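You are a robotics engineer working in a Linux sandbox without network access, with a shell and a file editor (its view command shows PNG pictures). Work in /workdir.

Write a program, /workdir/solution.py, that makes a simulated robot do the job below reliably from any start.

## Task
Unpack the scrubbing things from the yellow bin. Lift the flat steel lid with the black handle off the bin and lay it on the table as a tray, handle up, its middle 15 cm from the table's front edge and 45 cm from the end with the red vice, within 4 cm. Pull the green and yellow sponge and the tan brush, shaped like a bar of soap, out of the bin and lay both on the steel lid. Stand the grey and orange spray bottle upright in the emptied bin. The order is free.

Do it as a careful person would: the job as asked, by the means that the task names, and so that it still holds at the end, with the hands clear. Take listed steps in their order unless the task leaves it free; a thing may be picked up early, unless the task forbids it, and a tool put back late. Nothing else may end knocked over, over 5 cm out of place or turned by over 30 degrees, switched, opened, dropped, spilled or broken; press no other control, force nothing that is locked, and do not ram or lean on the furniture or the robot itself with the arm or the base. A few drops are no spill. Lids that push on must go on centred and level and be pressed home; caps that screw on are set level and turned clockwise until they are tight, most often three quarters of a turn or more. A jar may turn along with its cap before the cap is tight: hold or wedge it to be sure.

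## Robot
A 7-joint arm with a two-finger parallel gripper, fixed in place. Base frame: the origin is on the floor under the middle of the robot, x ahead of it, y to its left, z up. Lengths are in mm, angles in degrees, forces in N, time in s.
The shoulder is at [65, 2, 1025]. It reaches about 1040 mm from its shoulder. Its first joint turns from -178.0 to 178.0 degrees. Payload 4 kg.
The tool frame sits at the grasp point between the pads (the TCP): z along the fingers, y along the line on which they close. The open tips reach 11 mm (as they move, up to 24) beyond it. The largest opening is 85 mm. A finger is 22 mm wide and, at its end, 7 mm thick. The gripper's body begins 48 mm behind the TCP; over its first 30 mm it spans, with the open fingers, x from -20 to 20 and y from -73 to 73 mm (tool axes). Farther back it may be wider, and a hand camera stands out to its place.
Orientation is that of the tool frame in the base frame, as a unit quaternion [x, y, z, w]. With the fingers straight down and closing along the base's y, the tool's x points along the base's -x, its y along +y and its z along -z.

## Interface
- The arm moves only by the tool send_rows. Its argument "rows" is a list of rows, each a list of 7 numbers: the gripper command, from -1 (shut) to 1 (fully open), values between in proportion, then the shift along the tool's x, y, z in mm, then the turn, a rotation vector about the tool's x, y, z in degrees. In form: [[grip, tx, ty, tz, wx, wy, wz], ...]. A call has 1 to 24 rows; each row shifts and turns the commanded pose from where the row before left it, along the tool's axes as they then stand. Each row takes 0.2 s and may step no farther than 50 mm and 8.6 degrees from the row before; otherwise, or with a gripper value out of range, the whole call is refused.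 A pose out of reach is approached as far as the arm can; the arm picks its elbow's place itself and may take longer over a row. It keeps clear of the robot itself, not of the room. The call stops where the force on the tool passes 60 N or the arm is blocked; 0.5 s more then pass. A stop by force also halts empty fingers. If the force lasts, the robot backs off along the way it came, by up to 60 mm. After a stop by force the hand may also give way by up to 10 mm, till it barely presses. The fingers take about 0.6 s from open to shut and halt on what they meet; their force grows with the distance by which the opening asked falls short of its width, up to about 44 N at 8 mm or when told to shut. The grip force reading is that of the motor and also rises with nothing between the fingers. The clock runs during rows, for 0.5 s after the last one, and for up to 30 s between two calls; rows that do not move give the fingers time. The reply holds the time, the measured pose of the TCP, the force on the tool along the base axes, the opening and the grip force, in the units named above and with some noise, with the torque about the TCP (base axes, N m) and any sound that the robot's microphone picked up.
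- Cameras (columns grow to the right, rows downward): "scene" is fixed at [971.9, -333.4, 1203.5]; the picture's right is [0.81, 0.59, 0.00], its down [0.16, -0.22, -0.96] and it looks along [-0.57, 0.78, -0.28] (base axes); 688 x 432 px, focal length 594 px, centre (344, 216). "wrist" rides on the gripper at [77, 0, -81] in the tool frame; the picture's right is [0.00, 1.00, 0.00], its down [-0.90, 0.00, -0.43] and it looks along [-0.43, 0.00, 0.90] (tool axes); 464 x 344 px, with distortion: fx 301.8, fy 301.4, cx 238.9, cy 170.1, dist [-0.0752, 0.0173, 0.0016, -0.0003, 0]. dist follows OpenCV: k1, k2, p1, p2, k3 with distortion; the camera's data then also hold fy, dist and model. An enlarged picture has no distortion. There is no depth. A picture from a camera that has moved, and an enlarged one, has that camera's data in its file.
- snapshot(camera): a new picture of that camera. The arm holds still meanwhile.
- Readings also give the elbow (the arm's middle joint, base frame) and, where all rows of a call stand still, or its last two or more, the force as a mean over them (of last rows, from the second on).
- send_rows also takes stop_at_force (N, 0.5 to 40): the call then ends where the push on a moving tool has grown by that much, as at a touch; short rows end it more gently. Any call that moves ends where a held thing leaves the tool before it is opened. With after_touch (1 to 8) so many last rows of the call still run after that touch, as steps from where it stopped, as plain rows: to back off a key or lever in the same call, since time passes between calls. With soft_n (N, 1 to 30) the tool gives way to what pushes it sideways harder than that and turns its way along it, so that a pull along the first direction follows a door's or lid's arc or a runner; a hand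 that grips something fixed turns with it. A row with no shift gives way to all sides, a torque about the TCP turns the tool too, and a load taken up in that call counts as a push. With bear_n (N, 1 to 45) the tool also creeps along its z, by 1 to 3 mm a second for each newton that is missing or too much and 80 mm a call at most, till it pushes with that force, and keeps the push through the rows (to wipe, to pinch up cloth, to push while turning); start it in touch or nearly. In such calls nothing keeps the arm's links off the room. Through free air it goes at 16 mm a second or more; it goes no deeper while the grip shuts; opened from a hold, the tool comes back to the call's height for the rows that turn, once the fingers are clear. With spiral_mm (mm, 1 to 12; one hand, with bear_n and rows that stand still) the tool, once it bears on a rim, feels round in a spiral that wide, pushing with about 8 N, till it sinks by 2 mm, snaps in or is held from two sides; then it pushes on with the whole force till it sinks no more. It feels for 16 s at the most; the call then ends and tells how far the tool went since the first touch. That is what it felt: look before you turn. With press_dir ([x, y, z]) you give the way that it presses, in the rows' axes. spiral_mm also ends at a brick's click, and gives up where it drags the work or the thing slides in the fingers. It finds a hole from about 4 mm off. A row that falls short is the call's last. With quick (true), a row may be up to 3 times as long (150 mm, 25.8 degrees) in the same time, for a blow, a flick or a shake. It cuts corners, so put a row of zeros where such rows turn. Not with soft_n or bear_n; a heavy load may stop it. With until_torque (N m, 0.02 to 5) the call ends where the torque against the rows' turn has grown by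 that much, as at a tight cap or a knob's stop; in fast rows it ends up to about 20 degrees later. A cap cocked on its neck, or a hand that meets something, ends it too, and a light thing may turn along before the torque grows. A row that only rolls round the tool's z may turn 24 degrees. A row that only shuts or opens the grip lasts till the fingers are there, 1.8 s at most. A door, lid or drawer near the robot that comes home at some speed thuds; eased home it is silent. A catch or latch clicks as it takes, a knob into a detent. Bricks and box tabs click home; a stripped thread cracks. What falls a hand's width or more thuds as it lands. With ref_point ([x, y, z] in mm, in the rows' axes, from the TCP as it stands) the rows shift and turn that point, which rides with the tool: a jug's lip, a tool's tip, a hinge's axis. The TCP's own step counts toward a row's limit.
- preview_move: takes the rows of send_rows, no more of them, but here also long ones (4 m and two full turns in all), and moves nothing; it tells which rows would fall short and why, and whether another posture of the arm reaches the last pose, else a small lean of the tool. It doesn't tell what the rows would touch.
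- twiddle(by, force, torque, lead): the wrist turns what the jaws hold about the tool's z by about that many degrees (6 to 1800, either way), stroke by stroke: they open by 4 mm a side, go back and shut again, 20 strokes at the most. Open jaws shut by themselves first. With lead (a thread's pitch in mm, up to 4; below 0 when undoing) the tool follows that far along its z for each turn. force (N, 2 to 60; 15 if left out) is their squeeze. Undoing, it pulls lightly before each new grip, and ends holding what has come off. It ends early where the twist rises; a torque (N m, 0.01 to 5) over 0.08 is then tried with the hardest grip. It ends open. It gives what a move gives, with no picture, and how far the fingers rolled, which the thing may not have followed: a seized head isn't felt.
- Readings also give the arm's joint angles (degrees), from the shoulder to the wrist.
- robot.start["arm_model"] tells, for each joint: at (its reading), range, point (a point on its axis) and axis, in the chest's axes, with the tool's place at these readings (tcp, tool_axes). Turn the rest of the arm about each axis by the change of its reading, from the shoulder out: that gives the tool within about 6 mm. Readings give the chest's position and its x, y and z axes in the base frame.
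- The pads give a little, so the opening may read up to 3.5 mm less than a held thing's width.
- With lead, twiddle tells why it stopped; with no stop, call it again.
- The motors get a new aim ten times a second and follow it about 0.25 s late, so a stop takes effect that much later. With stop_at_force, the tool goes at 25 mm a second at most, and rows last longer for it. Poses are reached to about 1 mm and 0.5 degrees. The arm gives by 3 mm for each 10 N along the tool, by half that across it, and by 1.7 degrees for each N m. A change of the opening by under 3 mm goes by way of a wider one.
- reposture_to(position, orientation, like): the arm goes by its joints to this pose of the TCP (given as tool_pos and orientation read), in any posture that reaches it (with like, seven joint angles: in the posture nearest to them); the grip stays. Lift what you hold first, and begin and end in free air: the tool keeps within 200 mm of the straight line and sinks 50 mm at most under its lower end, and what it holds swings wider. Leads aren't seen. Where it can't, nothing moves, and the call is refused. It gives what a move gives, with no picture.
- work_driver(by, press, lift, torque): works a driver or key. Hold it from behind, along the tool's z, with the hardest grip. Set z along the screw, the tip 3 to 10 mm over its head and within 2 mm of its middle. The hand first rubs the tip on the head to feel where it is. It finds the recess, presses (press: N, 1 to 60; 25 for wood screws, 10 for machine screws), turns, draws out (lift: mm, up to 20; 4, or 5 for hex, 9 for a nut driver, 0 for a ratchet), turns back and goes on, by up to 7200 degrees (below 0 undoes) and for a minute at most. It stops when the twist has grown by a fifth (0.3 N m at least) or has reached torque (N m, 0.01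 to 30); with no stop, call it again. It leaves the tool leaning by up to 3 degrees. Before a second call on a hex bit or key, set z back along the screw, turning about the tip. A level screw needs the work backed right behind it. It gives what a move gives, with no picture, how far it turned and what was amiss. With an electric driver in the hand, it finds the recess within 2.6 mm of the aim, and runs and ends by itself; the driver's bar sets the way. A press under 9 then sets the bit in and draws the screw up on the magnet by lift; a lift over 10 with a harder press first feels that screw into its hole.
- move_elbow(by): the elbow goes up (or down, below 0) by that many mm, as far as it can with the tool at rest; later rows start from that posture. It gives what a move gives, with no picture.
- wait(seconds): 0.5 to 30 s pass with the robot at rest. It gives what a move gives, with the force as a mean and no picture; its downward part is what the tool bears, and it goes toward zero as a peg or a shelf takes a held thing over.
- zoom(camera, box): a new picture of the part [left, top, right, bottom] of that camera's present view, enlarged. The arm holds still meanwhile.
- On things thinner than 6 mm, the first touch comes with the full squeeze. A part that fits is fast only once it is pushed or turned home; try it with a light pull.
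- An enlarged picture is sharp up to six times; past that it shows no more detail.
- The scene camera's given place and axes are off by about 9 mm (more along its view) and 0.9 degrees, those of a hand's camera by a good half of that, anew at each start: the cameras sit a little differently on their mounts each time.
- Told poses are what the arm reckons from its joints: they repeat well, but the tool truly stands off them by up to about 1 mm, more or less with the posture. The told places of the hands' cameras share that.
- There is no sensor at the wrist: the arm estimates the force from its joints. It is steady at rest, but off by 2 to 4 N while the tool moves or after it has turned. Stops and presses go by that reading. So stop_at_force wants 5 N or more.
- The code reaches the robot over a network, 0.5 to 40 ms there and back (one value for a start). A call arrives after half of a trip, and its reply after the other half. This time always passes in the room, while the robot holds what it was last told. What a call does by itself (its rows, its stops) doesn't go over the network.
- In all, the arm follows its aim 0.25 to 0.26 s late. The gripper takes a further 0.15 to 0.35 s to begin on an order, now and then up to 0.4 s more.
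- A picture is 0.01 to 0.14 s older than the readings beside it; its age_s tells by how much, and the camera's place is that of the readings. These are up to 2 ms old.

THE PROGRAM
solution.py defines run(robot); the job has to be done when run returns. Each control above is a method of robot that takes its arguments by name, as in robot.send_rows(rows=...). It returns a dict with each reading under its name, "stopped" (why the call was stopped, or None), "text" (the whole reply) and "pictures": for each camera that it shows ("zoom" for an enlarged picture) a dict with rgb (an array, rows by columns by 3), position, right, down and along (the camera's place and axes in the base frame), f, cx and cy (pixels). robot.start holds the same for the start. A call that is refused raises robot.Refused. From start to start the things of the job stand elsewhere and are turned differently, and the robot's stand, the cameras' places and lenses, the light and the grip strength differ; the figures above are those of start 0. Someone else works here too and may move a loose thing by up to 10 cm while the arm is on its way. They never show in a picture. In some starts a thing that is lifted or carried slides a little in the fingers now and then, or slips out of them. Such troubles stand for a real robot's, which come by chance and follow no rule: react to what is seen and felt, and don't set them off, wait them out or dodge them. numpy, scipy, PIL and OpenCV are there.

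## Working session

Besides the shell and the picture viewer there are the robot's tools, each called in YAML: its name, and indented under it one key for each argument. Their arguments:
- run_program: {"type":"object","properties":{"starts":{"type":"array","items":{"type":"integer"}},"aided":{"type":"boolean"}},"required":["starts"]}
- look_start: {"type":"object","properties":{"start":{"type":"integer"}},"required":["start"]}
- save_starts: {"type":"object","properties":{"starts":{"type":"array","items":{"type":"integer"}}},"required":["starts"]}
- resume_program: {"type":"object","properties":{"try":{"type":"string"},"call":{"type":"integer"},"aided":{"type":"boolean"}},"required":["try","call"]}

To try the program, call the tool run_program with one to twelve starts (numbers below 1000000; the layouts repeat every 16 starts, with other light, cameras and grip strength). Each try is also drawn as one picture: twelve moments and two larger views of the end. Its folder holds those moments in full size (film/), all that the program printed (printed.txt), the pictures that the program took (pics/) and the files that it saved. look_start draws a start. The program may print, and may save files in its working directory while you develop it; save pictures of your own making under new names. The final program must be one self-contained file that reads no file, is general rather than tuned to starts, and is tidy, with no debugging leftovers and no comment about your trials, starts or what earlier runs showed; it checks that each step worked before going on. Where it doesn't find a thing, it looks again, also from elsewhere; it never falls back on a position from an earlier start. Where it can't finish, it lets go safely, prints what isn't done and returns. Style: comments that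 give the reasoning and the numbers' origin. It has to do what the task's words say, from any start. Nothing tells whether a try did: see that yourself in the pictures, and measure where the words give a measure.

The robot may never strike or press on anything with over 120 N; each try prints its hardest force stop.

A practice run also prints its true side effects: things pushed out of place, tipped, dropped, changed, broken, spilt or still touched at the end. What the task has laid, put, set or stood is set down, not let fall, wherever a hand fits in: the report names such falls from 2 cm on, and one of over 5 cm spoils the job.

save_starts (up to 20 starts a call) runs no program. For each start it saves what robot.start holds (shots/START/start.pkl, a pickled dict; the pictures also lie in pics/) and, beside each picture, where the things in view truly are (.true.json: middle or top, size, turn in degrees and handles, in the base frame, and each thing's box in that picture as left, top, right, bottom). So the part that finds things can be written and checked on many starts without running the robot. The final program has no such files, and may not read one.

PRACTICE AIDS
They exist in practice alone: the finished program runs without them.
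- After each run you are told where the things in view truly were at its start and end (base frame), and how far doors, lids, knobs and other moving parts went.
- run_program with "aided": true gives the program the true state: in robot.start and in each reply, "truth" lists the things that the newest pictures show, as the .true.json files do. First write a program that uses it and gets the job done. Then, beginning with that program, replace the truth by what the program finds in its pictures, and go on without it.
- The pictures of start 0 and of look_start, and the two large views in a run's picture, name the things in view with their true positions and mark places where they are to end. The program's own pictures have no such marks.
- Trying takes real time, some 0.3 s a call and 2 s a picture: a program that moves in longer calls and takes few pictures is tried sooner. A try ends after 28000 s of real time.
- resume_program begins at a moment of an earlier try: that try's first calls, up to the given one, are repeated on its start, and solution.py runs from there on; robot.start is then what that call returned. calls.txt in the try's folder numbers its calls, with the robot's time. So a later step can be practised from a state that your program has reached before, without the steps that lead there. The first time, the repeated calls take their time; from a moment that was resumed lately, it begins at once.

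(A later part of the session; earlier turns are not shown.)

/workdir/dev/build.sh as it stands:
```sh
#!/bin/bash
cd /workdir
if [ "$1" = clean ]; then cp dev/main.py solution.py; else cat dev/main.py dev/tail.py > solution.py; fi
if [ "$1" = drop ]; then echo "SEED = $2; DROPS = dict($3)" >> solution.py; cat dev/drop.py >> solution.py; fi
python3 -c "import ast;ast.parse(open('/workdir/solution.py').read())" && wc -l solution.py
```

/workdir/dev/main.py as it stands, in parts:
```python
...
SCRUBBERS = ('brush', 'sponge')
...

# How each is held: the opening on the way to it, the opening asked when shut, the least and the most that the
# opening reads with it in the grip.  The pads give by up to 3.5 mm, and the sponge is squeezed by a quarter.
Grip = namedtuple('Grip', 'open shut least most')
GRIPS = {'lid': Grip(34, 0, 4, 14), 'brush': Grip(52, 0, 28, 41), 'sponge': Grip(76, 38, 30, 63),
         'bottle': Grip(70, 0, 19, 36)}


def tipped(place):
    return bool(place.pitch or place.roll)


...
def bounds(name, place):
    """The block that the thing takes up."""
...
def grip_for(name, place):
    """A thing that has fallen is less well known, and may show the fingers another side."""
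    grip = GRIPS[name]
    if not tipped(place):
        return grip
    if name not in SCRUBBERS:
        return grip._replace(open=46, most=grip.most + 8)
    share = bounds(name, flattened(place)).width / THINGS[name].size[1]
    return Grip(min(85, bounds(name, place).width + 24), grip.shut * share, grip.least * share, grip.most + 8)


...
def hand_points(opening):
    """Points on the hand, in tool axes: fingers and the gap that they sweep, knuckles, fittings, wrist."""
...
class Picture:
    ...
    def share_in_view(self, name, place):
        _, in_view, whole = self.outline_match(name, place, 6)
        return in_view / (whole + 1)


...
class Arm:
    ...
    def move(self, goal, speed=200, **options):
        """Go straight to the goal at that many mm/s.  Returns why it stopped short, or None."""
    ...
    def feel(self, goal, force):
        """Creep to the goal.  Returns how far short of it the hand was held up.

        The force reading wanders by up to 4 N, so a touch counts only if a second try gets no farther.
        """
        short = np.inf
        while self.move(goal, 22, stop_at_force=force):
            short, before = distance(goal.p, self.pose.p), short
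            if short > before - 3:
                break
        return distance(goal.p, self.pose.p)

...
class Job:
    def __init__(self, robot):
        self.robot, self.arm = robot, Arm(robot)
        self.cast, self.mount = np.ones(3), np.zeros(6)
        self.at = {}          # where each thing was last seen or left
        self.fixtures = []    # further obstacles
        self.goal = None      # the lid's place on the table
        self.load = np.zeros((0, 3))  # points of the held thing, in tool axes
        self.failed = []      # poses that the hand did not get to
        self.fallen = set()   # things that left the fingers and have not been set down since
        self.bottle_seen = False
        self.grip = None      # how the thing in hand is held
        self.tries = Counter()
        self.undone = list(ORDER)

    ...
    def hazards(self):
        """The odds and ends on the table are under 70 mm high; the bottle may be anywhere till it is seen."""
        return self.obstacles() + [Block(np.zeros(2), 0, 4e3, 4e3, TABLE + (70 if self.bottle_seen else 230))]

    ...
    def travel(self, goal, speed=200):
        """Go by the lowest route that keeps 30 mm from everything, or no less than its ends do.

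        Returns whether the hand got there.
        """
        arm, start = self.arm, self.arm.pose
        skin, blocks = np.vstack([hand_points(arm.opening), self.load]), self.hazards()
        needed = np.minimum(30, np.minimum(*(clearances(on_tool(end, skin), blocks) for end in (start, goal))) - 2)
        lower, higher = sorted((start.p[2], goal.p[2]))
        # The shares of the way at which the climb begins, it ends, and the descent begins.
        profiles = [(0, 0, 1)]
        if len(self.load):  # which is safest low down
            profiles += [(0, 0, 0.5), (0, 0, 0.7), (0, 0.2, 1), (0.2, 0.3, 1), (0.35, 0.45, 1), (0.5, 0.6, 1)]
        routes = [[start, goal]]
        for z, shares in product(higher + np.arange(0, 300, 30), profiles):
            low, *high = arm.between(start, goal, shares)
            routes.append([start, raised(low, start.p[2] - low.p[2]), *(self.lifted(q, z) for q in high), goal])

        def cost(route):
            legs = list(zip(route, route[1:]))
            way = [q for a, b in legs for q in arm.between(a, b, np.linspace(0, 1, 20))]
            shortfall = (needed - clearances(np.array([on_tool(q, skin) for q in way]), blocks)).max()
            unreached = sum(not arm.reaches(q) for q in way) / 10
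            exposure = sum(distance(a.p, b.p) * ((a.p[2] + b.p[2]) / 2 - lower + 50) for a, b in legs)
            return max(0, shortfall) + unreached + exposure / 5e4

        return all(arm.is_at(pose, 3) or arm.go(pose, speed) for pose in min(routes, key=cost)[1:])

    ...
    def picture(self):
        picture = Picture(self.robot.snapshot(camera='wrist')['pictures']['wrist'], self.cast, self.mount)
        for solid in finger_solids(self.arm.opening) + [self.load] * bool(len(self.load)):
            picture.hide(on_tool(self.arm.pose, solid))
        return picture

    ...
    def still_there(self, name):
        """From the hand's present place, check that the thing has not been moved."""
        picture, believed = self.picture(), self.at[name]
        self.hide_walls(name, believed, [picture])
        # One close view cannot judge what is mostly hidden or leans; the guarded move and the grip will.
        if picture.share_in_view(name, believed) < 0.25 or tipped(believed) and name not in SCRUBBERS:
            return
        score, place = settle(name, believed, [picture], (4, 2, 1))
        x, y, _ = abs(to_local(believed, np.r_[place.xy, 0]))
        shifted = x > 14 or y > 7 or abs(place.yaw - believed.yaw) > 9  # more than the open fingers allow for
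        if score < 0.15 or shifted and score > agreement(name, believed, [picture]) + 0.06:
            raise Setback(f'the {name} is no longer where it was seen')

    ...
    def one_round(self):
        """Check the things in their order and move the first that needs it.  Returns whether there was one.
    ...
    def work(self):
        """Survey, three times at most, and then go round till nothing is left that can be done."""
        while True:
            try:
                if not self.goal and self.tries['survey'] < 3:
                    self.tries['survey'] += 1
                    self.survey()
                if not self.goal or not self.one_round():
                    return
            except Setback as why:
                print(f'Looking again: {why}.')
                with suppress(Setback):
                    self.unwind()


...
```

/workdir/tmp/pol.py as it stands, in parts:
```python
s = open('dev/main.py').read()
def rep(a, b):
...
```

```bash
cd /workdir; grep -n -B14 -A14 "lid left" runs/029_start408/out.txt | cut -c1-220
```

```text
61-  #43 t=112.0 take/open_to [507.1, 270.4, 915.7] F [2.0, 0.0, 0.5] w 7.6 38.3 [ 30  35  -2  82   1  62 114] E1368  
62-  #44 t=113.2 take/open_to [507.0, 270.3, 915.7] F [1.6, -0.1, 1.1] w 7.6 38.3 [ 30  35  -2  82   1  62 114] E1368  
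63-  #45 t=115.1 carry [506.8, 270.7, 960.6] F [1.1, -0.3, -2.7] w 7.6 37.5 [ 30  33  -2  77   2  70 114] E1379  
64-      truth bath lid [508.0, 269.0, 901.0] -> [508.0, 270.0, 945.0] -34.0 0 rel [  1.  -1. -16.]
65-  #46 t=120.0 carry/deliver/travel [364.0, 444.8, 960.8] F [1.2, -0.8, -1.8] w 7.6 37.8 [54 35 -3 73  1 72 84] E1369  
66-      truth bath lid [508.0, 270.0, 945.0] -> [365.0, 444.0, 946.0] -39.0 1 rel [  1.  -1. -15.]
67-  #47 t=123.2 carry/deliver/travel [224.6, 619.1, 889.8] F [1.6, 0.2, -3.1] w 7.6 37.9 [75 53 -1 52  1 75 60] E1279  
68-      truth bath lid [365.0, 444.0, 946.0] -> [226.0, 618.0, 875.0] -45.0 0 rel [  1.  -1. -15.]
69-  #48 t=125.8 carry/deliver/set_down/feel [224.7, 619.5, 851.5] F [-0.8, 0.2, 0.2] w 0.0 30.3 [75 55 -1 55  1 70 59] E1267 stopped in row 11: the held thing left the tool; the commanded pose is now the measured one 
70-      truth bath lid [226.0, 618.0, 875.0] -> [227.0, 619.0, 776.0] -45.0 0 rel [  2.  -0. -76.]
71-  #49 t=128.5 carry/deliver/set_down/feel [224.5, 619.5, 813.6] F [-0.4, -0.4, 1.7] w 0.0 30.3 [74 57 -1 57  1 65 59] E1253 stopped in row 11: the force on the tool changed by as much as was asked; the commanded pose 
72-  #50 t=129.6 carry/deliver/set_down/feel [224.7, 620.1, 813.8] F [0.5, -0.9, 0.8] w 0.0 28.0 [74 57 -2 58  1 65 59] E1254 stopped in row 3: the force on the tool changed by as much as was asked; the commanded pose no
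73-  #51 t=131.1 open_to [224.5, 619.5, 813.8] F [0.6, -0.4, -0.4] w 34.0 0.0 [74 57 -2 57  2 66 59] E1252  
74-  #52 t=133.8  [224.6, 619.5, 964.6] F [-0.1, 0.8, -2.0] w 34.0 0.0 [74 51 -3 42  2 87 59] E1289  
75:Looking again: the lid left the fingers.
76-  #53 t=136.0 unwind/travel [214.5, 580.7, 1100.2] F [0.6, 0.8, -1.0] w 34.0 0.1 [ 74  45  -3  28   2 106  59] E1321  
77-  #54 REPOSTURE t=139.7 [320.3, 450.4, 1100.5] [60 15  0 81  0 65  0] E1431 
78-  #55 t=142.6 find/find/look/travel [358.4, 180.1, 1102.2] F [0.5, 2.5, 0.2] w 34.0 0.1 [ 43 -23   7 127  11  34 -11] E1412  
79-  #56 t=144.3 find/find/look/open_to [358.6, 180.0, 1102.2] F [-0.2, 2.1, -1.1] w 85.2 0.0 [ 43 -23   7 127  11  34 -11] E1412  
80-  #57 pic 17 find/find/look
81-  #58 t=146.5 find/find/look/travel [465.5, 244.9, 1129.3] F [-1.0, 1.0, -0.8] w 85.2 0.1 [45  9 17 85 -4 69  3] E1441  
82-  #59 pic 18 find/find/look
83-    locate bin 760 0.75 (521 263 z760 y326 p0 r0) true ([521.0, 261.0, 822.0], 56.0)
84-  #60 t=152.0 find/search/look/travel [211.6, 573.4, 1207.5] F [-0.1, 0.6, -0.9] w 85.2 0.0 [75 29 -1 40  1 93  0] E1393  
85-  #61 pic 19 find/search/look
86-  #62 REPOSTURE t=159.1 [307.1, 520.6, 1100.3] [ 34  33 -23  65 -23  76  81] E1381 
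87-  #63 t=161.1 find/search/examine/examine/look/travel [306.7, 521.6, 993.0] F [0.9, 1.4, 0.8] w 85.2 0.1 [ 32  37 -25  78 -24  61  89] E1360  
88-  #64 pic 20 find/search/examine/examine/look
89-  #65 t=163.1 find/search/examine/examine/look/unwind/travel [305.7, 521.7, 1100.4] F [0.0, 1.2, 0.2] w 85.2 0.0 [ 34  33 -23  65 -24  76  81] E1380  
```

```bash
cd /workdir; python3 - <<'EOF'
import glob,re,numpy as np
n=0
for f in sorted(glob.glob('runs/0[12]*/out.txt')):
    txt=open(f).read()
    if 'DROP' in txt or 'HARNESS' in txt: continue
    n+=1
    L=txt.split('\n'); cur=''; last={}
    for l in L:
        if l.startswith('  #'):
            if 'pic' not in l: cur=l
            if 'carry' not in cur: last={}
        g=re.match(r'\s+truth (bath lid|parts brush|sponge|degreaser spray) .* -> \[(.*?)\] (\S+) (\S+) rel \[(.*)\]',l)
        if g and 'carry' in cur:
            rel=np.array(g[5].split(),float); tilt=0 if g[4]=='None' else float(g[4])
            if np.hypot(*rel[:2])>60 and g[1] not in last: continue
            p=last.get(g[1])
            if p is not None and (abs(rel[2]-p[0][2])>5 or abs(np.hypot(*rel[:2])-np.hypot(*p[0][:2]))>6 or abs(tilt-p[1])>8):
                print(f.split('/')[1],g[1],p[0],p[1],'->',rel,tilt,'|',' '.join(cur.split()[2:6])[:60], 'w'+cur.split(' w ')[1][:10] if ' w ' in cur else '')
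            last[g[1]]=(rel,tilt)
print(n)
EOF
```

```text
011_start0 sponge [-14. -13. -26.] 0 -> [-14. -13. -20.] 0 | _run_module_as_main/_run_code/transfer/carry/set_down/feel [ w46.8 5.8 [
012_start4 sponge [-10.   8. -28.] 0 -> [-11.   8. -21.] 0 | carry/set_down/feel [342.7, 644.7, 804.3] w40.3 7.2 [
013_start10 parts brush [ -1.   0. -19.] 1.0 -> [  26.  -35. -198.] 0.0 | carry/travel [174.1, 584.7, 981.1] w0.0 22.5 [
013_start10 degreaser spray [  8.   6. -96.] 0.0 -> [  83.  -66. -275.] 8.0 | carry/travel [443.2, 342.4, 1149.3] w0.0 21.9 [
013_start10 degreaser spray [  3.   7. -96.] 0.0 -> [   2.    6. -102.] 1.0 | carry/set_down/feel [384.2, 398.1, 1041.8] w24.0 29.0 
013_start7 sponge [  7.   5. -29.] 0 -> [  6.   6. -23.] 0 | carry/set_down/feel [65.3, 657.4, 806.1] w40.0 6.7 [
014_start11 parts brush [  5.  -4. -16.] 3.0 -> [ -47.  -43. -190.] 97.0 | carry/deliver/travel/<genexpr> [231.0, 580.6, 974.1] w0.0 16.5 [
014_start15 sponge [  8.  11. -30.] 0 -> [  8.  10. -24.] 0 | carry/deliver/set_down/feel [218.5, 619.5, 806.6] w39.6 6.7 [
014_start18 sponge [  8.   6. -32.] 0 -> [  8.   6. -26.] 0 | carry/deliver/set_down/feel [103.4, 700.9, 809.5] w39.9 5.7 [
014_start2 bath lid [  0.  -0. -16.] 1.0 -> [ -1.   0. -22.] 1.0 | carry/deliver/travel/<genexpr> [190.9, 659.7, 977.8] w7.6 37.3 [
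014_start2 parts brush [  6.   6. -13.] 0.0 -> [ 144.  -47. -198.] 90.0 | carry/deliver/travel/<genexpr> [294.0, 606.3, 976.0] w0.0 29.8 [
017_start10 degreaser spray [   1.    1. -128.] 0.0 -> [ -39.  120. -271.] 53.0 | carry/deliver/travel [534.2, 289.3, 1117.0] w0.0 21.9 [
017_start12 bath lid [  0.   0. -16.] 0.0 -> [ -0.  -0. -22.] 0.0 | carry/deliver/travel [183.2, 588.5, 974.8] w7.5 27.9 [
017_start12 degreaser spray [  6.  -4. -96.] 0.0 -> [   5.   -4. -102.] 1.0 | carry/deliver/travel [376.2, 346.4, 1143.0] w24.0 28.6 
017_start12 degreaser spray [   5.   -4. -102.] 1.0 -> [   5.   -5. -108.] 1.0 | carry/deliver/set_down/feel [376.4, 345.9, 1040.3] w24.0 27.7 
017_start13 parts brush [ -2.   2. -12.] 0.0 -> [ -16.   20. -164.] 173.0 | carry/deliver/travel [273.9, 567.9, 946.8] w0.0 29.1 [
017_start13 parts brush [  0.  -1. -40.] 179.0 -> [   9.  -13. -102.] 175.0 | carry [277.4, 589.1, 883.0] w0.0 29.4 [
017_start2 parts brush [  5.   5. -13.] 0.0 -> [  16.  164. -170.] 174.0 | carry/deliver/travel [351.0, 531.8, 949.0] w0.0 25.2 [
018_start101 sponge [ -3.  -4. -30.] 0 -> [ -3.  -4. -24.] 0 | carry/deliver/set_down/feel [345.8, 617.2, 807.5] w39.2 7.0 [
018_start104 sponge [  6.  -4. -28.] 0 -> [  5.  -4. -22.] 0 | carry/deliver/set_down/feel [152.2, 641.9, 804.9] w39.3 7.8 [
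018_start107 sponge [  4.   3. -31.] 0 -> [  4.   2. -24.] 0 | carry/deliver/set_down/feel [158.0, 578.6, 807.4] w39.6 6.4 [
020_start110 degreaser spray [  5.   7. -98.] 1.0 -> [   3.    8. -104.] 0.0 | carry/deliver/travel [346.9, 412.8, 1142.6] w24.0 42.7 
023_start203 parts brush [ -5.  -6. -12.] 0.0 -> [  -6.  -67. -150.] 0.0 | carry/deliver/travel [248.5, 549.4, 926.5] w0.0 25.9 [
023_start203 degreaser spray [ -5.   4. -97.] 0.0 -> [  -5.    5. -104.] 0.0 | carry/deliver/set_down/feel [421.4, 288.1, 980.4] w24.1 31.4 
023_start205 degreaser spray [  7.   4. -97.] 0.0 -> [   4.    5. -103.] 1.0 | carry/deliver/travel [436.6, 469.3, 1143.1] w24.0 30.8 
025_start202 bath lid [  1.   0. -16.] 1.0 -> [  0.  -0. -23.] 0.0 | carry/deliver/travel [152.7, 668.4, 960.7] w7.6 41.7 [
025_start214 sponge [ 12.  10. -23.] 0 -> [ 11.  10. -17.] 0 | carry/deliver/set_down/feel [97.8, 705.7, 800.4] w39.6 8.1 [
025_start215 sponge [  3.   2. -26.] 0 -> [  2.   2. -20.] 0 | carry/deliver/set_down/feel [202.5, 542.3, 803.4] w40.0 6.9 [
029_start404 parts brush [ -4.  -4. -12.] 0.0 -> [  5.  10. -49.] 60.0 | carry [532.8, 456.1, 948.7] w35.9 24.2 
029_start404 parts brush [ -2.  11. -48.] 59.0 -> [ -2.   5. -46.] 49.0 | carry/deliver/travel [218.4, 631.3, 893.4] w36.3 23.6 
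029_start404 parts brush [ -2.   5. -46.] 49.0 -> [  1.   0. -44.] 35.0 | carry/deliver/travel [115.9, 706.0, 891.6] w36.3 23.8 
029_start404 parts brush [  1.   0. -44.] 35.0 -> [  7. -11. -36.] 5.0 | carry/deliver/set_down/feel [116.1, 706.4, 825.8] w35.7 23.1 
029_start405 sponge [ -6.   4. -27.] 0 -> [ -6.   4. -21.] 0 | carry/deliver/set_down/feel [282.2, 577.5, 803.3] w40.0 7.7 [
029_start408 bath lid [  1.  -1. -15.] 0.0 -> [  2.  -0. -76.] 0.0 | carry/deliver/set_down/feel [224.7, 619.5, 851.5] w0.0 30.3 [
69
```

```bash
cd /workdir; python3 - <<'EOF'
s = open('dev/main.py').read()
def rep(a, b):
    global s
    assert s.count(a) == 1, (s.count(a), a)
    s = s.replace(a, b)
rep("""# How each is held: the opening on the way to it, the opening asked when shut, the least and the most that the
# opening reads with it in the grip.  The pads give by up to 3.5 mm, and the sponge is squeezed by a quarter.
Grip = namedtuple('Grip', 'open shut least most')
GRIPS = {'lid': Grip(34, 0, 4, 14), 'brush': Grip(52, 0, 28, 41), 'sponge': Grip(76, 38, 30, 63),
         'bottle': Grip(70, 0, 19, 36)}
""", """# How each is held: the opening on the way to it, the opening asked when shut, the least and the most that the
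# opening reads with it in the grip.  The pads give by up to 3.5 mm, and the sponge is squeezed by a quarter.
# droop is how much lower it can come to hang: a scrubber that slides may dangle by its end, 90 long instead of 35.
Grip = namedtuple('Grip', 'open shut least most droop')
GRIPS = {'lid': Grip(34, 0, 4, 14, 0), 'brush': Grip(52, 0, 28, 41, 55), 'sponge': Grip(76, 38, 30, 63, 55),
         'bottle': Grip(70, 0, 19, 36, 0)}
""")
rep("""    return Grip(min(85, bounds(name, place).width + 24), grip.shut * share, grip.least * share, grip.most + 8)
""", """    return grip._replace(open=min(85, bounds(name, place).width + 24), shut=grip.shut * share,
                         least=grip.least * share, most=grip.most + 8)
""")
rep("""        skin, blocks = np.vstack([hand_points(arm.opening), self.load]), self.hazards()
""", """        skin = np.vstack([hand_points(arm.opening), self.load, self.load + (0, 0, self.grip.droop)])
        blocks = self.hazards()
""")
rep("""        self.grip = None      # how the thing in hand is held
""", """        self.grip = GRIPS['lid']  # how the thing that is being moved is held
""")
rep("""        while self.move(goal, 22, stop_at_force=force):
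""", """        while 'force' in (self.move(goal, 22, stop_at_force=force) or ''):
""")
rep("""        # One close view cannot judge what is mostly hidden or leans; the guarded move and the grip will.
        if picture.share_in_view(name, believed) < 0.25 or tipped(believed) and name not in SCRUBBERS:
            return
""", """        # One close view cannot judge what is mostly hidden or leans, nor overrule the looks of four rounds;
        # the guarded move and the grip will tell.
        if (picture.share_in_view(name, believed) < 0.25 or tipped(believed) and name not in SCRUBBERS
                or self.tries[name] > 4):
            return
""")
rep('''        """Survey, three times at most, and then go round till nothing is left that can be done."""
''', '''        """Survey, three times at most.  Then go round till nothing is left that can be done, or the bin is lost."""
''')
rep("if not self.goal or not self.one_round():", "if not self.goal or self.tries['bin'] > 3 or not self.one_round():")
open('dev/main.py','w').write(s)
EOF
awk 'length>120 {print FNR}' dev/main.py; grep -h -o "stopped in row [0-9]*: [a-z' ]*" runs/0[12]*/out.txt | sed 's/row [0-9]*//' | sort | uniq -c
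python3 - <<'EOF'
import glob,re,numpy as np, collections
S=collections.defaultdict(list)
for f in sorted(glob.glob('/workdir/runs/02[03579]*/out.txt')):
    if '411' in f or '404' in f: continue
    who=''; grp=collections.defaultdict(list)
    def flush():
        for k,v in grp.items():
            b=max(v); S[k].append((*b,f.split('/')[3]))
        grp.clear()
    for l in open(f):
        if l.startswith('  #'):
            flush()
            if ' pic ' in l: who=l.split()[-1]
        g=re.match(r'\s+locate (\w+) (\d+) ([\d.]+) \((\S+) (\S+) z(\S+) y(\S+).* true \(\[(\S+), (\S+),',l)
        if g and 'target' not in who and 'sweep' not in who and 'measure' not in who: grp[g[1]].append((float(g[3]),round(float(np.hypot(float(g[4])-float(g[8]),float(g[5])-float(g[9]))),1)))
        g=re.match(r'\s+still ([-\d.]+) \[(.*)\] (\S+)',l)
        if g: S['still'].append((float(g[1]),g[2]+' '+g[3],f.split('/')[3]))
for k,v in S.items():
    print(k,len(v),sorted(v)[:7]); 
    if k!='still': print('   worst err',sorted(v,key=lambda e:-e[1])[:6])
EOF
```

```text
      2 stopped in : the arm was blocked
      2 stopped in : the arm was blocked 
    832 stopped in : the force on the tool changed by as much as was asked
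     20 stopped in : the held thing left the tool
lid 189 [(0.81, 1.4, '029_start410'), (0.82, 1.0, '027_start1004'), (0.83, 3.0, '023_start203'), (0.83, 3.6, '023_start203'), (0.85, 1.0, '027_start1004'), (0.86, 1.0, '025_start202'), (0.86, 1.0, '029_start406')]
   worst err [(0.86, 11.2, '025_start225'), (0.96, 8.5, '025_start211'), (1.0, 8.1, '023_start200'), (1.0, 8.1, '029_start406'), (0.9, 7.3, '029_start403'), (1.0, 6.4, '020_start110')]
bottle 62 [(0.44, 11.0, '025_start210'), (0.45, 8.5, '023_start205'), (0.45, 10.0, '025_start210'), (0.46, 8.0, '029_start401'), (0.46, 8.0, '029_start401'), (0.46, 8.2, '023_start205'), (0.46, 8.5, '025_start221')]
   worst err [(0.44, 11.0, '025_start210'), (0.6, 10.4, '029_start408'), (0.5, 10.0, '020_start110'), (0.55, 10.0, '023_start206'), (0.45, 10.0, '025_start210'), (0.51, 10.0, '029_start410')]
still 248 [(0.09, ' 5.  -3.6  0.  4.9', '025_start210'), (0.26, '0. 0. 0. 2.1', '025_start223'), (0.27, '0. 0. 0. 1.0', '025_start223'), (0.3, ' 3.  -0.3  0.  -2.1', '023_start206'), (0.31, ' 4. -0.  0. 2.1', '025_start210'), (0.31, '4.  0.3 0.  2.1', '025_start210'), (0.32, '1.  0.1 0.  3.8', '020_start107')]
bin 128 [(0.63, 2.2, '023_start200'), (0.65, 1.0, '025_start212'), (0.66, 1.0, '025_start212'), (0.66, 2.2, '020_start107'), (0.67, 2.2, '020_start104'), (0.68, 0.0, '029_start410'), (0.68, 1.0, '025_start212')]
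   worst err [(0.69, 4.1, '023_start205'), (0.71, 4.1, '023_start205'), (0.78, 4.1, '029_start403'), (0.75, 3.6, '025_start210'), (0.74, 3.6, '025_start210'), (0.74, 3.6, '025_start210')]
brush 125 [(0.75, 4.5, '025_start210'), (0.76, 0.0, '029_start406'), (0.76, 1.0, '029_start406'), (0.76, 2.2, '023_start10'), (0.77, 1.0, '020_start104'), (0.77, 4.5, '025_start210'), (0.78, 1.0, '029_start406')]
   worst err [(0.77, 4.5, '025_start210'), (0.75, 4.5, '025_start210'), (0.89, 2.8, '023_start203'), (0.88, 2.8, '023_start203'), (0.78, 2.8, '025_start210'), (0.83, 2.8, '029_start410')]
sponge 126 [(0.6, 1.0, '025_start221'), (0.61, 1.0, '025_start221'), (0.63, 0.0, '029_start400'), (0.63, 1.0, '029_start410'), (0.63, 1.0, '029_start410'), (0.64, 1.0, '023_start10'), (0.64, 1.0, '029_start408')]
   worst err [(0.71, 4.1, '025_start210'), (0.71, 4.1, '025_start210'), (0.94, 3.2, '025_start210'), (0.8, 2.8, '023_start10'), (0.94, 2.8, '025_start214'), (0.72, 2.8, '029_start407')]
```

```bash
cd /workdir; cp dev/main.py dev/main_030.py; dev/build.sh
```

```text
1547 solution.py
```

run_program:
  starts: [404,411,412,413,414,415,416,417,418,419,420,421]
  aided: true

```text
start 404: the program ran to its end; ended at 400 s after 157 calls; force stops 0; side effects: none; picture: runs/030_start404/film.png
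truly, at the start (base frame, mm): bath lid middle [512.0, 428.0, 901.0], turned -124.0 degrees; table front strip top [551.0, 340.0, 760.0], turned -45.0 degrees; sponge middle [479.0, 378.0, 780.0]; degreaser spray middle [711.0, 265.0, 872.0], turned -146.0 degrees; degreaser spray trigger middle [736.0, 282.0, 940.0], turned to -0.0 degrees (shut 0.0, open 20.0); parts bin middle [504.0, 415.0, 822.0], turned -34.0 degrees
truly, at the end (base frame, mm): bath lid middle [258.0, 662.0, 776.0], turned -45.0 degrees; table front strip top [551.0, 340.0, 760.0], turned -45.0 degrees; sponge middle [342.0, 619.0, 782.0]; parts brush middle [224.0, 625.0, 783.0], turned -45.0 degrees; degreaser spray middle [513.0, 424.0, 876.0], turned -124.0 degrees; degreaser spray trigger middle [530.0, 450.0, 944.0], turned to -0.0 degrees (shut 0.0, open 20.0); parts bin middle [504.0, 415.0, 822.0], turned -34.0 degrees; phase wire middle [556.0, 600.0, 767.0]; phase wire middle [553.0, 603.0, 766.0]; phase wire middle [549.0, 606.0, 765.0]; brushed motor middle [604.0, 561.0, 779.0], turned 136.0 degrees
truly, parts that move: degreaser spray trigger turns from 0 (shut) to 20 (open) degrees: -0 at the start, -0 to -0 on the way, -0 at the end; hollow-ended pulley turns from 0 (shut) to 360 (open) degrees: 0 at the start, 0 to 0 on the way, 0 at the end; brass gear turns from 0 (shut) to 360 (open) degrees: 0 at the start, 0 to 0 on the way, 0 at the end; motor bell turns from 0 (shut) to 360 (open) degrees: 0.1 at the start, 0.1 to 0.1 on the way, 0.1 at the end; large flanged pulley turns from 0 (shut) to 360 (open) degrees: 0 at the start, 0 to 0 on the way, 0 at the end; vice jaw slides from 0 (shut) to 80 (open) mm: 0 at the start, 0 to 0 on the way, 0 at the end; pinion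 turns from 0 (shut) to 360 (open) degrees: -0 at the start, -0 to -0 on the way, -0 at the end; pinion turns from 0 (shut) to 360 (open) degrees: -0 at the start, -0 to -0 on the way, -0 at the end
Done: the lid is on the table with the brush and the sponge on it, and the bottle stands in the bin.
GOAL [258.8 663.5] true [261. 658.]

start 411: the program ran to its end; ended at 435 s after 157 calls; force stops 0; side effects: none; picture: runs/030_start411/film.png
truly, at the start (base frame, mm): bath lid middle [434.0, 280.0, 901.0], turned 142.0 degrees; sponge middle [386.0, 317.0, 780.0]; parts brush middle [466.0, 256.0, 781.0], turned 142.0 degrees; degreaser spray middle [663.0, 159.0, 872.0], turned -53.0 degrees; parts bin middle [422.0, 289.0, 822.0], turned -128.0 degrees; degreaser spray trigger middle [645.0, 184.0, 940.0], turned to -0.0 degrees (shut 0.0, open 20.0)
truly, at the end (base frame, mm): bath lid middle [123.0, 653.0, 776.0], turned 135.0 degrees; table front strip top [410.0, 340.0, 760.0], turned -45.0 degrees; sponge middle [168.0, 571.0, 782.0]; parts brush middle [161.0, 690.0, 783.0], turned -45.0 degrees; degreaser spray middle [417.0, 295.0, 876.0], turned -38.0 degrees; degreaser spray trigger middle [393.0, 314.0, 944.0], turned to -0.0 degrees (shut 0.0, open 20.0); parts bin middle [422.0, 289.0, 822.0], turned -128.0 degrees
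truly, parts that move: degreaser spray trigger turns from 0 (shut) to 20 (open) degrees: -0 at the start, -0 to -0 on the way, -0 at the end; pinion turns from 0 (shut) to 360 (open) degrees: -0 at the start, -0 to -0 on the way, -0 at the end; hollow-ended pulley turns from 0 (shut) to 360 (open) degrees: 0 at the start, 0 to 0 on the way, 0 at the end; pinion turns from 0 (shut) to 360 (open) degrees: -0 at the start, -0 to -0 on the way, -0 at the end; pinion turns from 0 (shut) to 360 (open) degrees: -0 at the start, -0 to -0 on the way, -0 at the end; pinion turns from 0 (shut) to 360 (open) degrees: -0 at the start, -0 to -0 on the way, -0 at the end; motor bell turns from 0 (shut) to 360 (open) degrees: 0.1 at the start, 0.1 to 0.1 on the way, 0.1 at the end; large flanged pulley turns from 0 (shut) to 360 (open) degrees: 0 at the start, 0 to 0 on the way, 0 at the end
Done: the lid is on the table with the brush and the sponge on it, and the bottle stands in the bin.
GOAL [122.3 651.5] true [120. 658.]

start 412: the program ran to its end; ended at 401 s after 155 calls; force stops 0; side effects: none; picture: runs/030_start412/film.png
truly, at the start (base frame, mm): bath lid middle [387.0, 334.0, 901.0], turned 142.0 degrees; sponge middle [340.0, 371.0, 780.0]; parts brush middle [419.0, 309.0, 781.0], turned 142.0 degrees; degreaser spray middle [580.0, 64.0, 872.0], turned 147.0 degrees; parts bin middle [375.0, 343.0, 822.0], turned -128.0 degrees; degreaser spray trigger middle [606.0, 47.0, 940.0], turned to -0.0 degrees (shut 0.0, open 20.0)
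truly, at the end (base frame, mm): bath lid middle [189.0, 583.0, 776.0], turned 135.0 degrees; table front strip top [481.0, 269.0, 760.0], turned -45.0 degrees; sponge middle [108.0, 632.0, 782.0]; parts brush middle [226.0, 619.0, 783.0], turned 134.0 degrees; degreaser spray middle [382.0, 342.0, 876.0], turned 141.0 degrees; degreaser spray trigger middle [406.0, 322.0, 944.0], turned to -0.0 degrees (shut 0.0, open 20.0); parts bin middle [375.0, 343.0, 822.0], turned -128.0 degrees
truly, parts that move: degreaser spray trigger turns from 0 (shut) to 20 (open) degrees: -0 at the start, -0 to -0 on the way, -0 at the end; hollow-ended pulley turns from 0 (shut) to 360 (open) degrees: 0 at the start, 0 to 0 on the way, 0 at the end; pinion turns from 0 (shut) to 360 (open) degrees: -0 at the start, -0 to -0 on the way, -0 at the end; brass gear turns from 0 (shut) to 360 (open) degrees: 0 at the start, 0 to 0 on the way, 0 at the end; motor bell turns from 0 (shut) to 360 (open) degrees: 0.1 at the start, 0.1 to 0.1 on the way, 0.1 at the end; large flanged pulley turns from 0 (shut) to 360 (open) degrees: 0 at the start, 0 to 0 on the way, 0 at the end; vice jaw slides from 0 (shut) to 80 (open) mm: 0 at the start, 0 to 0 on the way, 0 at the end; parts scale tare button slides from 0 (shut) to 2 (open) mm: -0 at the start, -0 to -0 on the way, -0 at the end
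Done: the lid is on the table with the brush and the sponge on it, and the bottle stands in the bin.
GOAL [188.5 582.2] true [191. 587.]

start 413: the program ran to its end; ended at 392 s after 156 calls; force stops 0; side effects: none; picture: runs/030_start413/film.png
truly, at the start (base frame, mm): bath lid middle [425.0, 480.0, 901.0], turned -48.0 degrees; table front strip top [445.0, 375.0, 760.0], turned -45.0 degrees; sponge middle [465.0, 436.0, 780.0]; parts brush middle [398.0, 510.0, 781.0], turned -48.0 degrees; degreaser spray middle [674.0, 182.0, 872.0], turned -164.0 degrees; degreaser spray trigger middle [704.0, 191.0, 940.0], turned to -0.0 degrees (shut 0.0, open 20.0)
truly, at the end (base frame, mm): bath lid middle [163.0, 688.0, 776.0], turned -45.0 degrees; table front strip top [445.0, 375.0, 760.0], turned -45.0 degrees; sponge middle [245.0, 644.0, 782.0]; parts brush middle [127.0, 651.0, 783.0], turned -45.0 degrees; degreaser spray middle [444.0, 475.0, 876.0], turned -138.0 degrees; degreaser spray trigger middle [467.0, 496.0, 944.0], turned to -0.0 degrees (shut 0.0, open 20.0); parts bin middle [435.0, 469.0, 822.0], turned 42.0 degrees; brushed motor middle [498.0, 596.0, 779.0], turned 136.0 degrees; brushless motor middle [475.0, 663.0, 775.0], turned -138.0 degrees; motor bell middle [464.0, 676.0, 774.0], turned to 0.1 degrees (shut 0.0, open 360.0)
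truly, parts that move: degreaser spray trigger turns from 0 (shut) to 20 (open) degrees: -0 at the start, -0 to -0 on the way, -0 at the end; hollow-ended pulley turns from 0 (shut) to 360 (open) degrees: 0 at the start, 0 to 0 on the way, 0 at the end; pinion turns from 0 (shut) to 360 (open) degrees: -0 at the start, -0 to -0 on the way, -0 at the end; brass gear turns from 0 (shut) to 360 (open) degrees: 0 at the start, 0 to 0 on the way, 0 at the end; motor bell turns from 0 (shut) to 360 (open) degrees: 0.1 at the start, 0.1 to 0.1 on the way, 0.1 at the end; large flanged pulley turns from 0 (shut) to 360 (open) degrees: 0 at the start, 0 to 0 on the way, 0 at the end; vice jaw slides from 0 (shut) to 80 (open) mm: 0 at the start, 0 to 0 on the way, 0 at the end; pinion turns from 0 (shut) to 360 (open) degrees: -0 at the start, -0 to -0 on the way, -0 at the end
Done: the lid is on the table with the brush and the sponge on it, and the bottle stands in the bin.
GOAL [159.5 691.1] true [155. 693.]

start 414: the program ran to its end; ended at 446 s after 162 calls; force stops 0; side effects: none; picture: runs/030_start414/film.png
truly, at the start (base frame, mm): bath lid middle [363.0, 408.0, 901.0], turned 162.0 degrees; table front strip top [410.0, 340.0, 760.0], turned -45.0 degrees; sponge middle [306.0, 427.0, 780.0]; parts brush middle [401.0, 395.0, 781.0], turned 162.0 degrees; degreaser spray middle [599.0, 123.0, 872.0], turned -143.0 degrees; parts bin middle [348.0, 412.0, 822.0], turned -108.0 degrees
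truly, at the end (base frame, mm): bath lid middle [119.0, 655.0, 776.0], turned 135.0 degrees; table front strip top [410.0, 340.0, 760.0], turned -45.0 degrees; sponge middle [160.0, 574.0, 782.0]; parts brush middle [156.0, 690.0, 783.0], turned -45.0 degrees; degreaser spray middle [352.0, 422.0, 876.0], turned -109.0 degrees; degreaser spray trigger middle [362.0, 451.0, 944.0], turned to -0.0 degrees (shut 0.0, open 20.0); parts bin middle [348.0, 412.0, 822.0], turned -108.0 degrees; phase wire middle [415.0, 600.0, 767.0]; phase wire middle [412.0, 603.0, 766.0]; phase wire middle [408.0, 606.0, 765.0]; brushed motor middle [462.0, 561.0, 779.0], turned 136.0 degrees
truly, parts that move: degreaser spray trigger turns from 0 (shut) to 20 (open) degrees: -0 at the start, -0 to -0 on the way, -0 at the end; hollow-ended pulley turns from 0 (shut) to 360 (open) degrees: 0 at the start, 0 to 0 on the way, 0 at the end; pinion turns from 0 (shut) to 360 (open) degrees: -0 at the start, -0 to -0 on the way, -0 at the end; brass gear turns from 0 (shut) to 360 (open) degrees: 0 at the start, 0 to 0 on the way, 0 at the end; motor bell turns from 0 (shut) to 360 (open) degrees: 0.1 at the start, 0.1 to 0.1 on the way, 0.1 at the end; large flanged pulley turns from 0 (shut) to 360 (open) degrees: 0 at the start, 0 to 0 on the way, 0 at the end; vice jaw slides from 0 (shut) to 80 (open) mm: 0 at the start, 0 to 0 on the way, 0 at the end; parts scale tare button slides from 0 (shut) to 2 (open) mm: -0 at the start, -0 to -0 on the way, -0 at the end
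Done: the lid is on the table with the brush and the sponge on it, and the bottle stands in the bin.
GOAL [118.7 655.2] true [120. 658.]

start 415: the program ran to its end; ended at 510 s after 194 calls; force stops 0; side effects: none; picture: runs/030_start415/film.png
truly, at the start (base frame, mm): bath lid middle [395.0, 503.0, 901.0], turned -36.0 degrees; table front strip top [445.0, 375.0, 760.0], turned -45.0 degrees; sponge middle [444.0, 467.0, 780.0]; parts brush middle [362.0, 526.0, 781.0], turned -36.0 degrees; degreaser spray middle [493.0, 218.0, 872.0], turned 61.0 degrees; degreaser spray trigger middle [478.0, 191.0, 940.0], turned to -0.0 degrees (shut 0.0, open 20.0)
truly, at the end (base frame, mm): bath lid middle [159.0, 690.0, 776.0], turned -45.0 degrees; table front strip top [445.0, 375.0, 760.0], turned -45.0 degrees; sponge middle [206.0, 609.0, 782.0]; parts brush middle [206.0, 717.0, 783.0], turned -45.0 degrees; degreaser spray middle [406.0, 500.0, 876.0], turned -66.0 degrees; degreaser spray trigger middle [394.0, 528.0, 944.0], turned to -0.0 degrees (shut 0.0, open 20.0); parts bin middle [407.0, 494.0, 822.0], turned 54.0 degrees; brushed motor middle [498.0, 596.0, 779.0], turned 136.0 degrees
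truly, parts that move: degreaser spray trigger turns from 0 (shut) to 20 (open) degrees: -0 at the start, -0 to -0 on the way, -0 at the end; hollow-ended pulley turns from 0 (shut) to 360 (open) degrees: 0 at the start, 0 to 0 on the way, 0 at the end; pinion turns from 0 (shut) to 360 (open) degrees: -0 at the start, -0 to -0 on the way, -0 at the end; brass gear turns from 0 (shut) to 360 (open) degrees: 0 at the start, 0 to 0 on the way, 0 at the end; motor bell turns from 0 (shut) to 360 (open) degrees: 0.1 at the start, 0.1 to 0.1 on the way, 0.1 at the end; large flanged pulley turns from 0 (shut) to 360 (open) degrees: 0 at the start, 0 to 0 on the way, 0 at the end; vice jaw slides from 0 (shut) to 80 (open) mm: 0 at the start, 0 to 0 on the way, 0 at the end; parts scale tare button slides from 0 (shut) to 2 (open) mm: -0 at the start, -0 to -0 on the way, -0 at the end
Looking again: the brush left the fingers.
Done: the lid is on the table with the brush and the sponge on it, and the bottle stands in the bin.
GOAL [158.7 688.9] true [155. 693.]

start 416: the program ran to its end; ended at 406 s after 156 calls; force stops 0; side effects: none; picture: runs/030_start416/film.png
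truly, at the start (base frame, mm): bath lid middle [469.0, 413.0, 901.0], turned -56.0 degrees; sponge middle [503.0, 363.0, 780.0]; parts brush middle [447.0, 446.0, 781.0], turned -56.0 degrees; degreaser spray middle [779.0, 207.0, 872.0], turned 163.0 degrees
truly, at the end (base frame, mm): bath lid middle [229.0, 691.0, 776.0], turned 135.0 degrees; sponge middle [309.0, 648.0, 782.0]; parts brush middle [191.0, 655.0, 783.0], turned -45.0 degrees; degreaser spray middle [484.0, 406.0, 876.0], turned -147.0 degrees; degreaser spray trigger middle [509.0, 423.0, 944.0], turned to -0.0 degrees (shut 0.0, open 20.0); parts bin middle [478.0, 400.0, 822.0], turned 34.0 degrees
truly, parts that move: degreaser spray trigger turns from 0 (shut) to 20 (open) degrees: -0 at the start, -0 to -0 on the way, -0 at the end; hollow-ended pulley turns from 0 (shut) to 360 (open) degrees: 0 at the start, 0 to 0 on the way, 0 at the end; pinion turns from 0 (shut) to 360 (open) degrees: -0 at the start, -0 to -0 on the way, -0 at the end; motor bell turns from 0 (shut) to 360 (open) degrees: 0.1 at the start, 0.1 to 0.1 on the way, 0.1 at the end; brass gear turns from 0 (shut) to 360 (open) degrees: 0 at the start, 0 to 0 on the way, 0 at the end; large flanged pulley turns from 0 (shut) to 360 (open) degrees: 0 at the start, 0 to 0 on the way, 0 at the end; vice jaw slides from 0 (shut) to 80 (open) mm: 0 at the start, 0 to 0 on the way, 0 at the end; tester power key slides from 0 (shut) to 2 (open) mm: -0 at the start, -0 to -0 on the way, -0 at the end
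Done: the lid is on the table with the brush and the sponge on it, and the bottle stands in the bin.
GOAL [222.9 695.8] true [226. 693.]

start 417: the program ran to its end; ended at 400 s after 155 calls; force stops 0; side effects: none; picture: runs/030_start417/film.png
truly, at the start (base frame, mm): bath lid middle [318.0, 466.0, 901.0], turned -137.0 degrees; table front strip top [445.0, 304.0, 760.0], turned -45.0 degrees; sponge middle [274.0, 426.0, 780.0]; degreaser spray middle [562.0, 306.0, 872.0], turned 11.0 degrees; degreaser spray trigger middle [532.0, 300.0, 940.0], turned to -0.0 degrees (shut 0.0, open 20.0)
truly, at the end (base frame, mm): bath lid middle [155.0, 627.0, 776.0], turned -45.0 degrees; table front strip top [445.0, 304.0, 760.0], turned -45.0 degrees; sponge middle [73.0, 674.0, 782.0]; parts brush middle [193.0, 663.0, 783.0], turned -45.0 degrees; degreaser spray middle [300.0, 450.0, 876.0], turned 42.0 degrees; degreaser spray trigger middle [278.0, 429.0, 944.0], turned to -0.0 degrees (shut 0.0, open 20.0); parts bin middle [307.0, 456.0, 822.0], turned -47.0 degrees
truly, parts that move: degreaser spray trigger turns from 0 (shut) to 20 (open) degrees: -0 at the start, -0 to -0 on the way, -0 at the end; motor bell turns from 0 (shut) to 360 (open) degrees: 0.1 at the start, 0.1 to 0.1 on the way, 0.1 at the end; hollow-ended pulley turns from 0 (shut) to 360 (open) degrees: 0 at the start, 0 to 0 on the way, 0 at the end; large flanged pulley turns from 0 (shut) to 360 (open) degrees: 0 at the start, 0 to 0 on the way, 0 at the end; pinion turns from 0 (shut) to 360 (open) degrees: -0 at the start, -0 to -0 on the way, -0 at the end; brass gear turns from 0 (shut) to 360 (open) degrees: 0 at the start, 0 to 0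 on the way, 0 at the end; vice jaw slides from 0 (shut) to 80 (open) mm: 0 at the start, 0 to 0 on the way, 0 at the end; stepped pulley turns from 0 (shut) to 360 (open) degrees: -0 at the start, -0 to -0 on the way, -0 at the end
Done: the lid is on the table with the brush and the sponge on it, and the bottle stands in the bin.
GOAL [158.7 622.9] true [155. 622.]

start 418: the program ran to its end; ended at 398 s after 156 calls; force stops 0; side effects: none; picture: runs/030_start418/film.png
truly, at the start (base frame, mm): bath lid middle [459.0, 362.0, 901.0], turned -139.0 degrees; sponge middle [414.0, 322.0, 780.0]; degreaser spray middle [596.0, 273.0, 872.0], turned -175.0 degrees; parts bin middle [447.0, 352.0, 822.0], turned -49.0 degrees
truly, at the end (base frame, mm): bath lid middle [190.0, 657.0, 776.0], turned -45.0 degrees; sponge middle [107.0, 703.0, 782.0]; parts brush middle [237.0, 682.0, 783.0], turned 136.0 degrees; degreaser spray middle [453.0, 355.0, 876.0], turned -138.0 degrees; degreaser spray trigger middle [476.0, 375.0, 944.0], turned to -0.0 degrees (shut 0.0, open 20.0); parts bin middle [447.0, 352.0, 822.0], turned -49.0 degrees
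truly, parts that move: degreaser spray trigger turns from 0 (shut) to 20 (open) degrees: -0 at the start, -0 to -0 on the way, -0 at the end; pinion turns from 0 (shut) to 360 (open) degrees: -0 at the start, -0 to -0 on the way, -0 at the end; hollow-ended pulley turns from 0 (shut) to 360 (open) degrees: 0 at the start, 0 to 0 on the way, 0 at the end; pinion turns from 0 (shut) to 360 (open) degrees: -0 at the start, -0 to -0 on the way, -0 at the end; pinion turns from 0 (shut) to 360 (open) degrees: -0 at the start, -0 to -0 on the way, -0 at the end; pinion turns from 0 (shut) to 360 (open) degrees: -0 at the start, -0 to -0 on the way, -0 at the end; brass gear turns from 0 (shut) to 360 (open) degrees: 0 at the start, 0 to 0 on the way, 0 at the end; motor bell turns from 0 (shut) to 360 (open) degrees: 0.1 at the start, 0.1 to 0.1 on the way, 0.1 at the end
Done: the lid is on the table with the brush and the sponge on it, and the bottle stands in the bin.
GOAL [189.2 654. ] true [191. 658.]

start 419: the program ran to its end; ended at 420 s after 158 calls; force stops 0; side effects: none; picture: runs/030_start419/film.png
truly, at the start (base frame, mm): bath lid middle [535.0, 384.0, 901.0], turned 137.0 degrees; table front strip top [516.0, 304.0, 760.0], turned -45.0 degrees; sponge middle [491.0, 425.0, 780.0]; parts brush middle [564.0, 357.0, 781.0], turned 137.0 degrees; degreaser spray middle [751.0, 57.0, 872.0], turned -135.0 degrees
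truly, at the end (base frame, mm): bath lid middle [229.0, 618.0, 776.0], turned 135.0 degrees; table front strip top [516.0, 304.0, 760.0], turned -45.0 degrees; sponge middle [144.0, 664.0, 782.0]; parts brush middle [264.0, 655.0, 783.0], turned -44.0 degrees; degreaser spray middle [529.0, 401.0, 876.0], turned -133.0 degrees; motor bin top [524.0, 394.0, 764.0], turned -133.0 degrees; degreaser spray trigger middle [550.0, 423.0, 944.0], turned to -0.0 degrees (shut 0.0, open 20.0); parts bin middle [524.0, 394.0, 822.0], turned -133.0 degrees; brushed motor middle [569.0, 526.0, 779.0], turned 136.0 degrees; phase wire middle [521.0, 564.0, 767.0]; phase wire middle [518.0, 568.0, 766.0]; phase wire middle [514.0, 571.0, 765.0]; brushless motor middle [546.0, 592.0, 775.0], turned -138.0 degrees; motor bell middle [534.0, 605.0, 774.0], turned to 0.1 degrees (shut 0.0, open 360.0); pinion middle [594.0, 552.0, 779.0], turned to -0.0 degrees (shut 0.0, open 360.0); hollow-ended pulley middle [664.0, 451.0, 790.0], turned to 0.0 degrees (shut 0.0, open 360.0)
truly, parts that move: degreaser spray trigger turns from 0 (shut) to 20 (open) degrees: -0 at the start, -0 to -0 on the way, -0 at the end; hollow-ended pulley turns from 0 (shut) to 360 (open) degrees: 0 at the start, 0 to 0 on the way, 0 at the end; pinion turns from 0 (shut) to 360 (open) degrees: -0 at the start, -0 to -0 on the way, -0 at the end; pinion turns from 0 (shut) to 360 (open) degrees: -0 at the start, -0 to -0 on the way, -0 at the end; pinion turns from 0 (shut) to 360 (open) degrees: -0 at the start, -0 to -0 on the way, -0 at the end; motor bell turns from 0 (shut) to 360 (open) degrees: 0.1 at the start, 0.1 to 0.1 on the way, 0.1 at the end; large flanged pulley turns from 0 (shut) to 360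 (open) degrees: 0 at the start, 0 to 0 on the way, 0 at the end; vice jaw slides from 0 (shut) to 80 (open) mm: 0 at the start, 0 to 0 on the way, 0 at the end
Done: the lid is on the table with the brush and the sponge on it, and the bottle stands in the bin.
GOAL [227.3 618.6] true [226. 622.]

start 420: the program ran to its end; ended at 406 s after 157 calls; force stops 0; side effects: none; picture: runs/030_start420/film.png
truly, at the start (base frame, mm): bath lid middle [512.0, 428.0, 901.0], turned -124.0 degrees; table front strip top [551.0, 340.0, 760.0], turned -45.0 degrees; sponge middle [479.0, 378.0, 780.0]; parts brush middle [535.0, 461.0, 781.0], turned -124.0 degrees; degreaser spray middle [711.0, 265.0, 872.0], turned -146.0 degrees
truly, at the end (base frame, mm): bath lid middle [264.0, 654.0, 776.0], turned -45.0 degrees; table front strip top [551.0, 340.0, 760.0], turned -45.0 degrees; sponge middle [184.0, 699.0, 782.0]; parts brush middle [311.0, 678.0, 783.0], turned -44.0 degrees; degreaser spray middle [509.0, 421.0, 876.0], turned -125.0 degrees; motor bin top [504.0, 415.0, 764.0], turned -34.0 degrees; degreaser spray trigger middle [526.0, 446.0, 944.0], turned to -0.0 degrees (shut 0.0, open 20.0); parts bin middle [504.0, 415.0, 822.0], turned -34.0 degrees; phase wire middle [556.0, 600.0, 767.0]; phase wire middle [553.0, 603.0, 766.0]; phase wire middle [549.0, 606.0, 765.0]; brushed motor middle [604.0, 561.0, 779.0], turned 136.0 degrees
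truly, parts that move: degreaser spray trigger turns from 0 (shut) to 20 (open) degrees: -0 at the start, -0 to -0 on the way, -0 at the end; hollow-ended pulley turns from 0 (shut) to 360 (open) degrees: 0 at the start, 0 to 0 on the way, 0 at the end; pinion turns from 0 (shut) to 360 (open) degrees: -0 at the start, -0 to -0 on the way, -0 at the end; motor bell turns from 0 (shut) to 360 (open) degrees: 0.1 at the start, 0.1 to 0.1 on the way, 0.1 at the end; brass gear turns from 0 (shut) to 360 (open) degrees: 0 at the start, 0 to 0 on the way, 0 at the end; large flanged pulley turns from 0 (shut) to 360 (open) degrees: 0 at the start, 0 to 0 on the way, 0 at the end; vice jaw slides from 0 (shut) to 80 (open) mm: 0 at the start, 0 to 0 on the way, 0 at the end; pinion turns from 0 (shut) to 360 (open) degrees: -0 at the start, -0 to -0 on the way, -0 at the end
Done: the lid is on the table with the brush and the sponge on it, and the bottle stands in the bin.
GOAL [266.5 652.2] true [261. 658.]

start 421: the program ran to its end; ended at 404 s after 159 calls; force stops 0; side effects: none; picture: runs/030_start421/film.png
truly, at the start (base frame, mm): bath lid middle [486.0, 358.0, 901.0], turned -41.0 degrees; sponge middle [531.0, 318.0, 780.0]; parts brush middle [456.0, 384.0, 781.0], turned -41.0 degrees; degreaser spray middle [799.0, 93.0, 872.0], turned 172.0 degrees
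truly, at the end (base frame, mm): bath lid middle [263.0, 654.0, 776.0], turned -45.0 degrees; sponge middle [183.0, 699.0, 782.0]; parts brush middle [299.0, 690.0, 783.0], turned -45.0 degrees; degreaser spray middle [506.0, 345.0, 876.0], turned 139.0 degrees; degreaser spray trigger middle [529.0, 324.0, 944.0], turned to -0.0 degrees (shut 0.0, open 20.0); parts bin middle [498.0, 348.0, 822.0], turned 49.0 degrees
truly, parts that move: hollow-ended pulley turns from 0 (shut) to 360 (open) degrees: 0 at the start, 0 to 0 on the way, 0 at the end; degreaser spray trigger turns from 0 (shut) to 20 (open) degrees: -0 at the start, -0 to -0 on the way, -0 at the end; pinion turns from 0 (shut) to 360 (open) degrees: -0 at the start, -0 to -0 on the way, -0 at the end; motor bell turns from 0 (shut) to 360 (open) degrees: 0.1 at the start, 0.1 to 0.1 on the way, 0.1 at the end; large flanged pulley turns from 0 (shut) to 360 (open) degrees: 0 at the start, 0 to 0 on the way, 0 at the end; vice jaw slides from 0 (shut) to 80 (open) mm: 0 at the start, 0 to 0 on the way, 0 at the end; brass gear turns from 0 (shut) to 360 (open) degrees: 0 at the start, 0 to 0 on the way, 0 at the end; vice screw bar turns from 0 (shut) to 200 (open) degrees: 0 at the start, 0 to 0 on the way, 0 at the end
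Done: the lid is on the table with the brush and the sponge on it, and the bottle stands in the bin.
GOAL [264.5 654.2] true [261. 658.]
```

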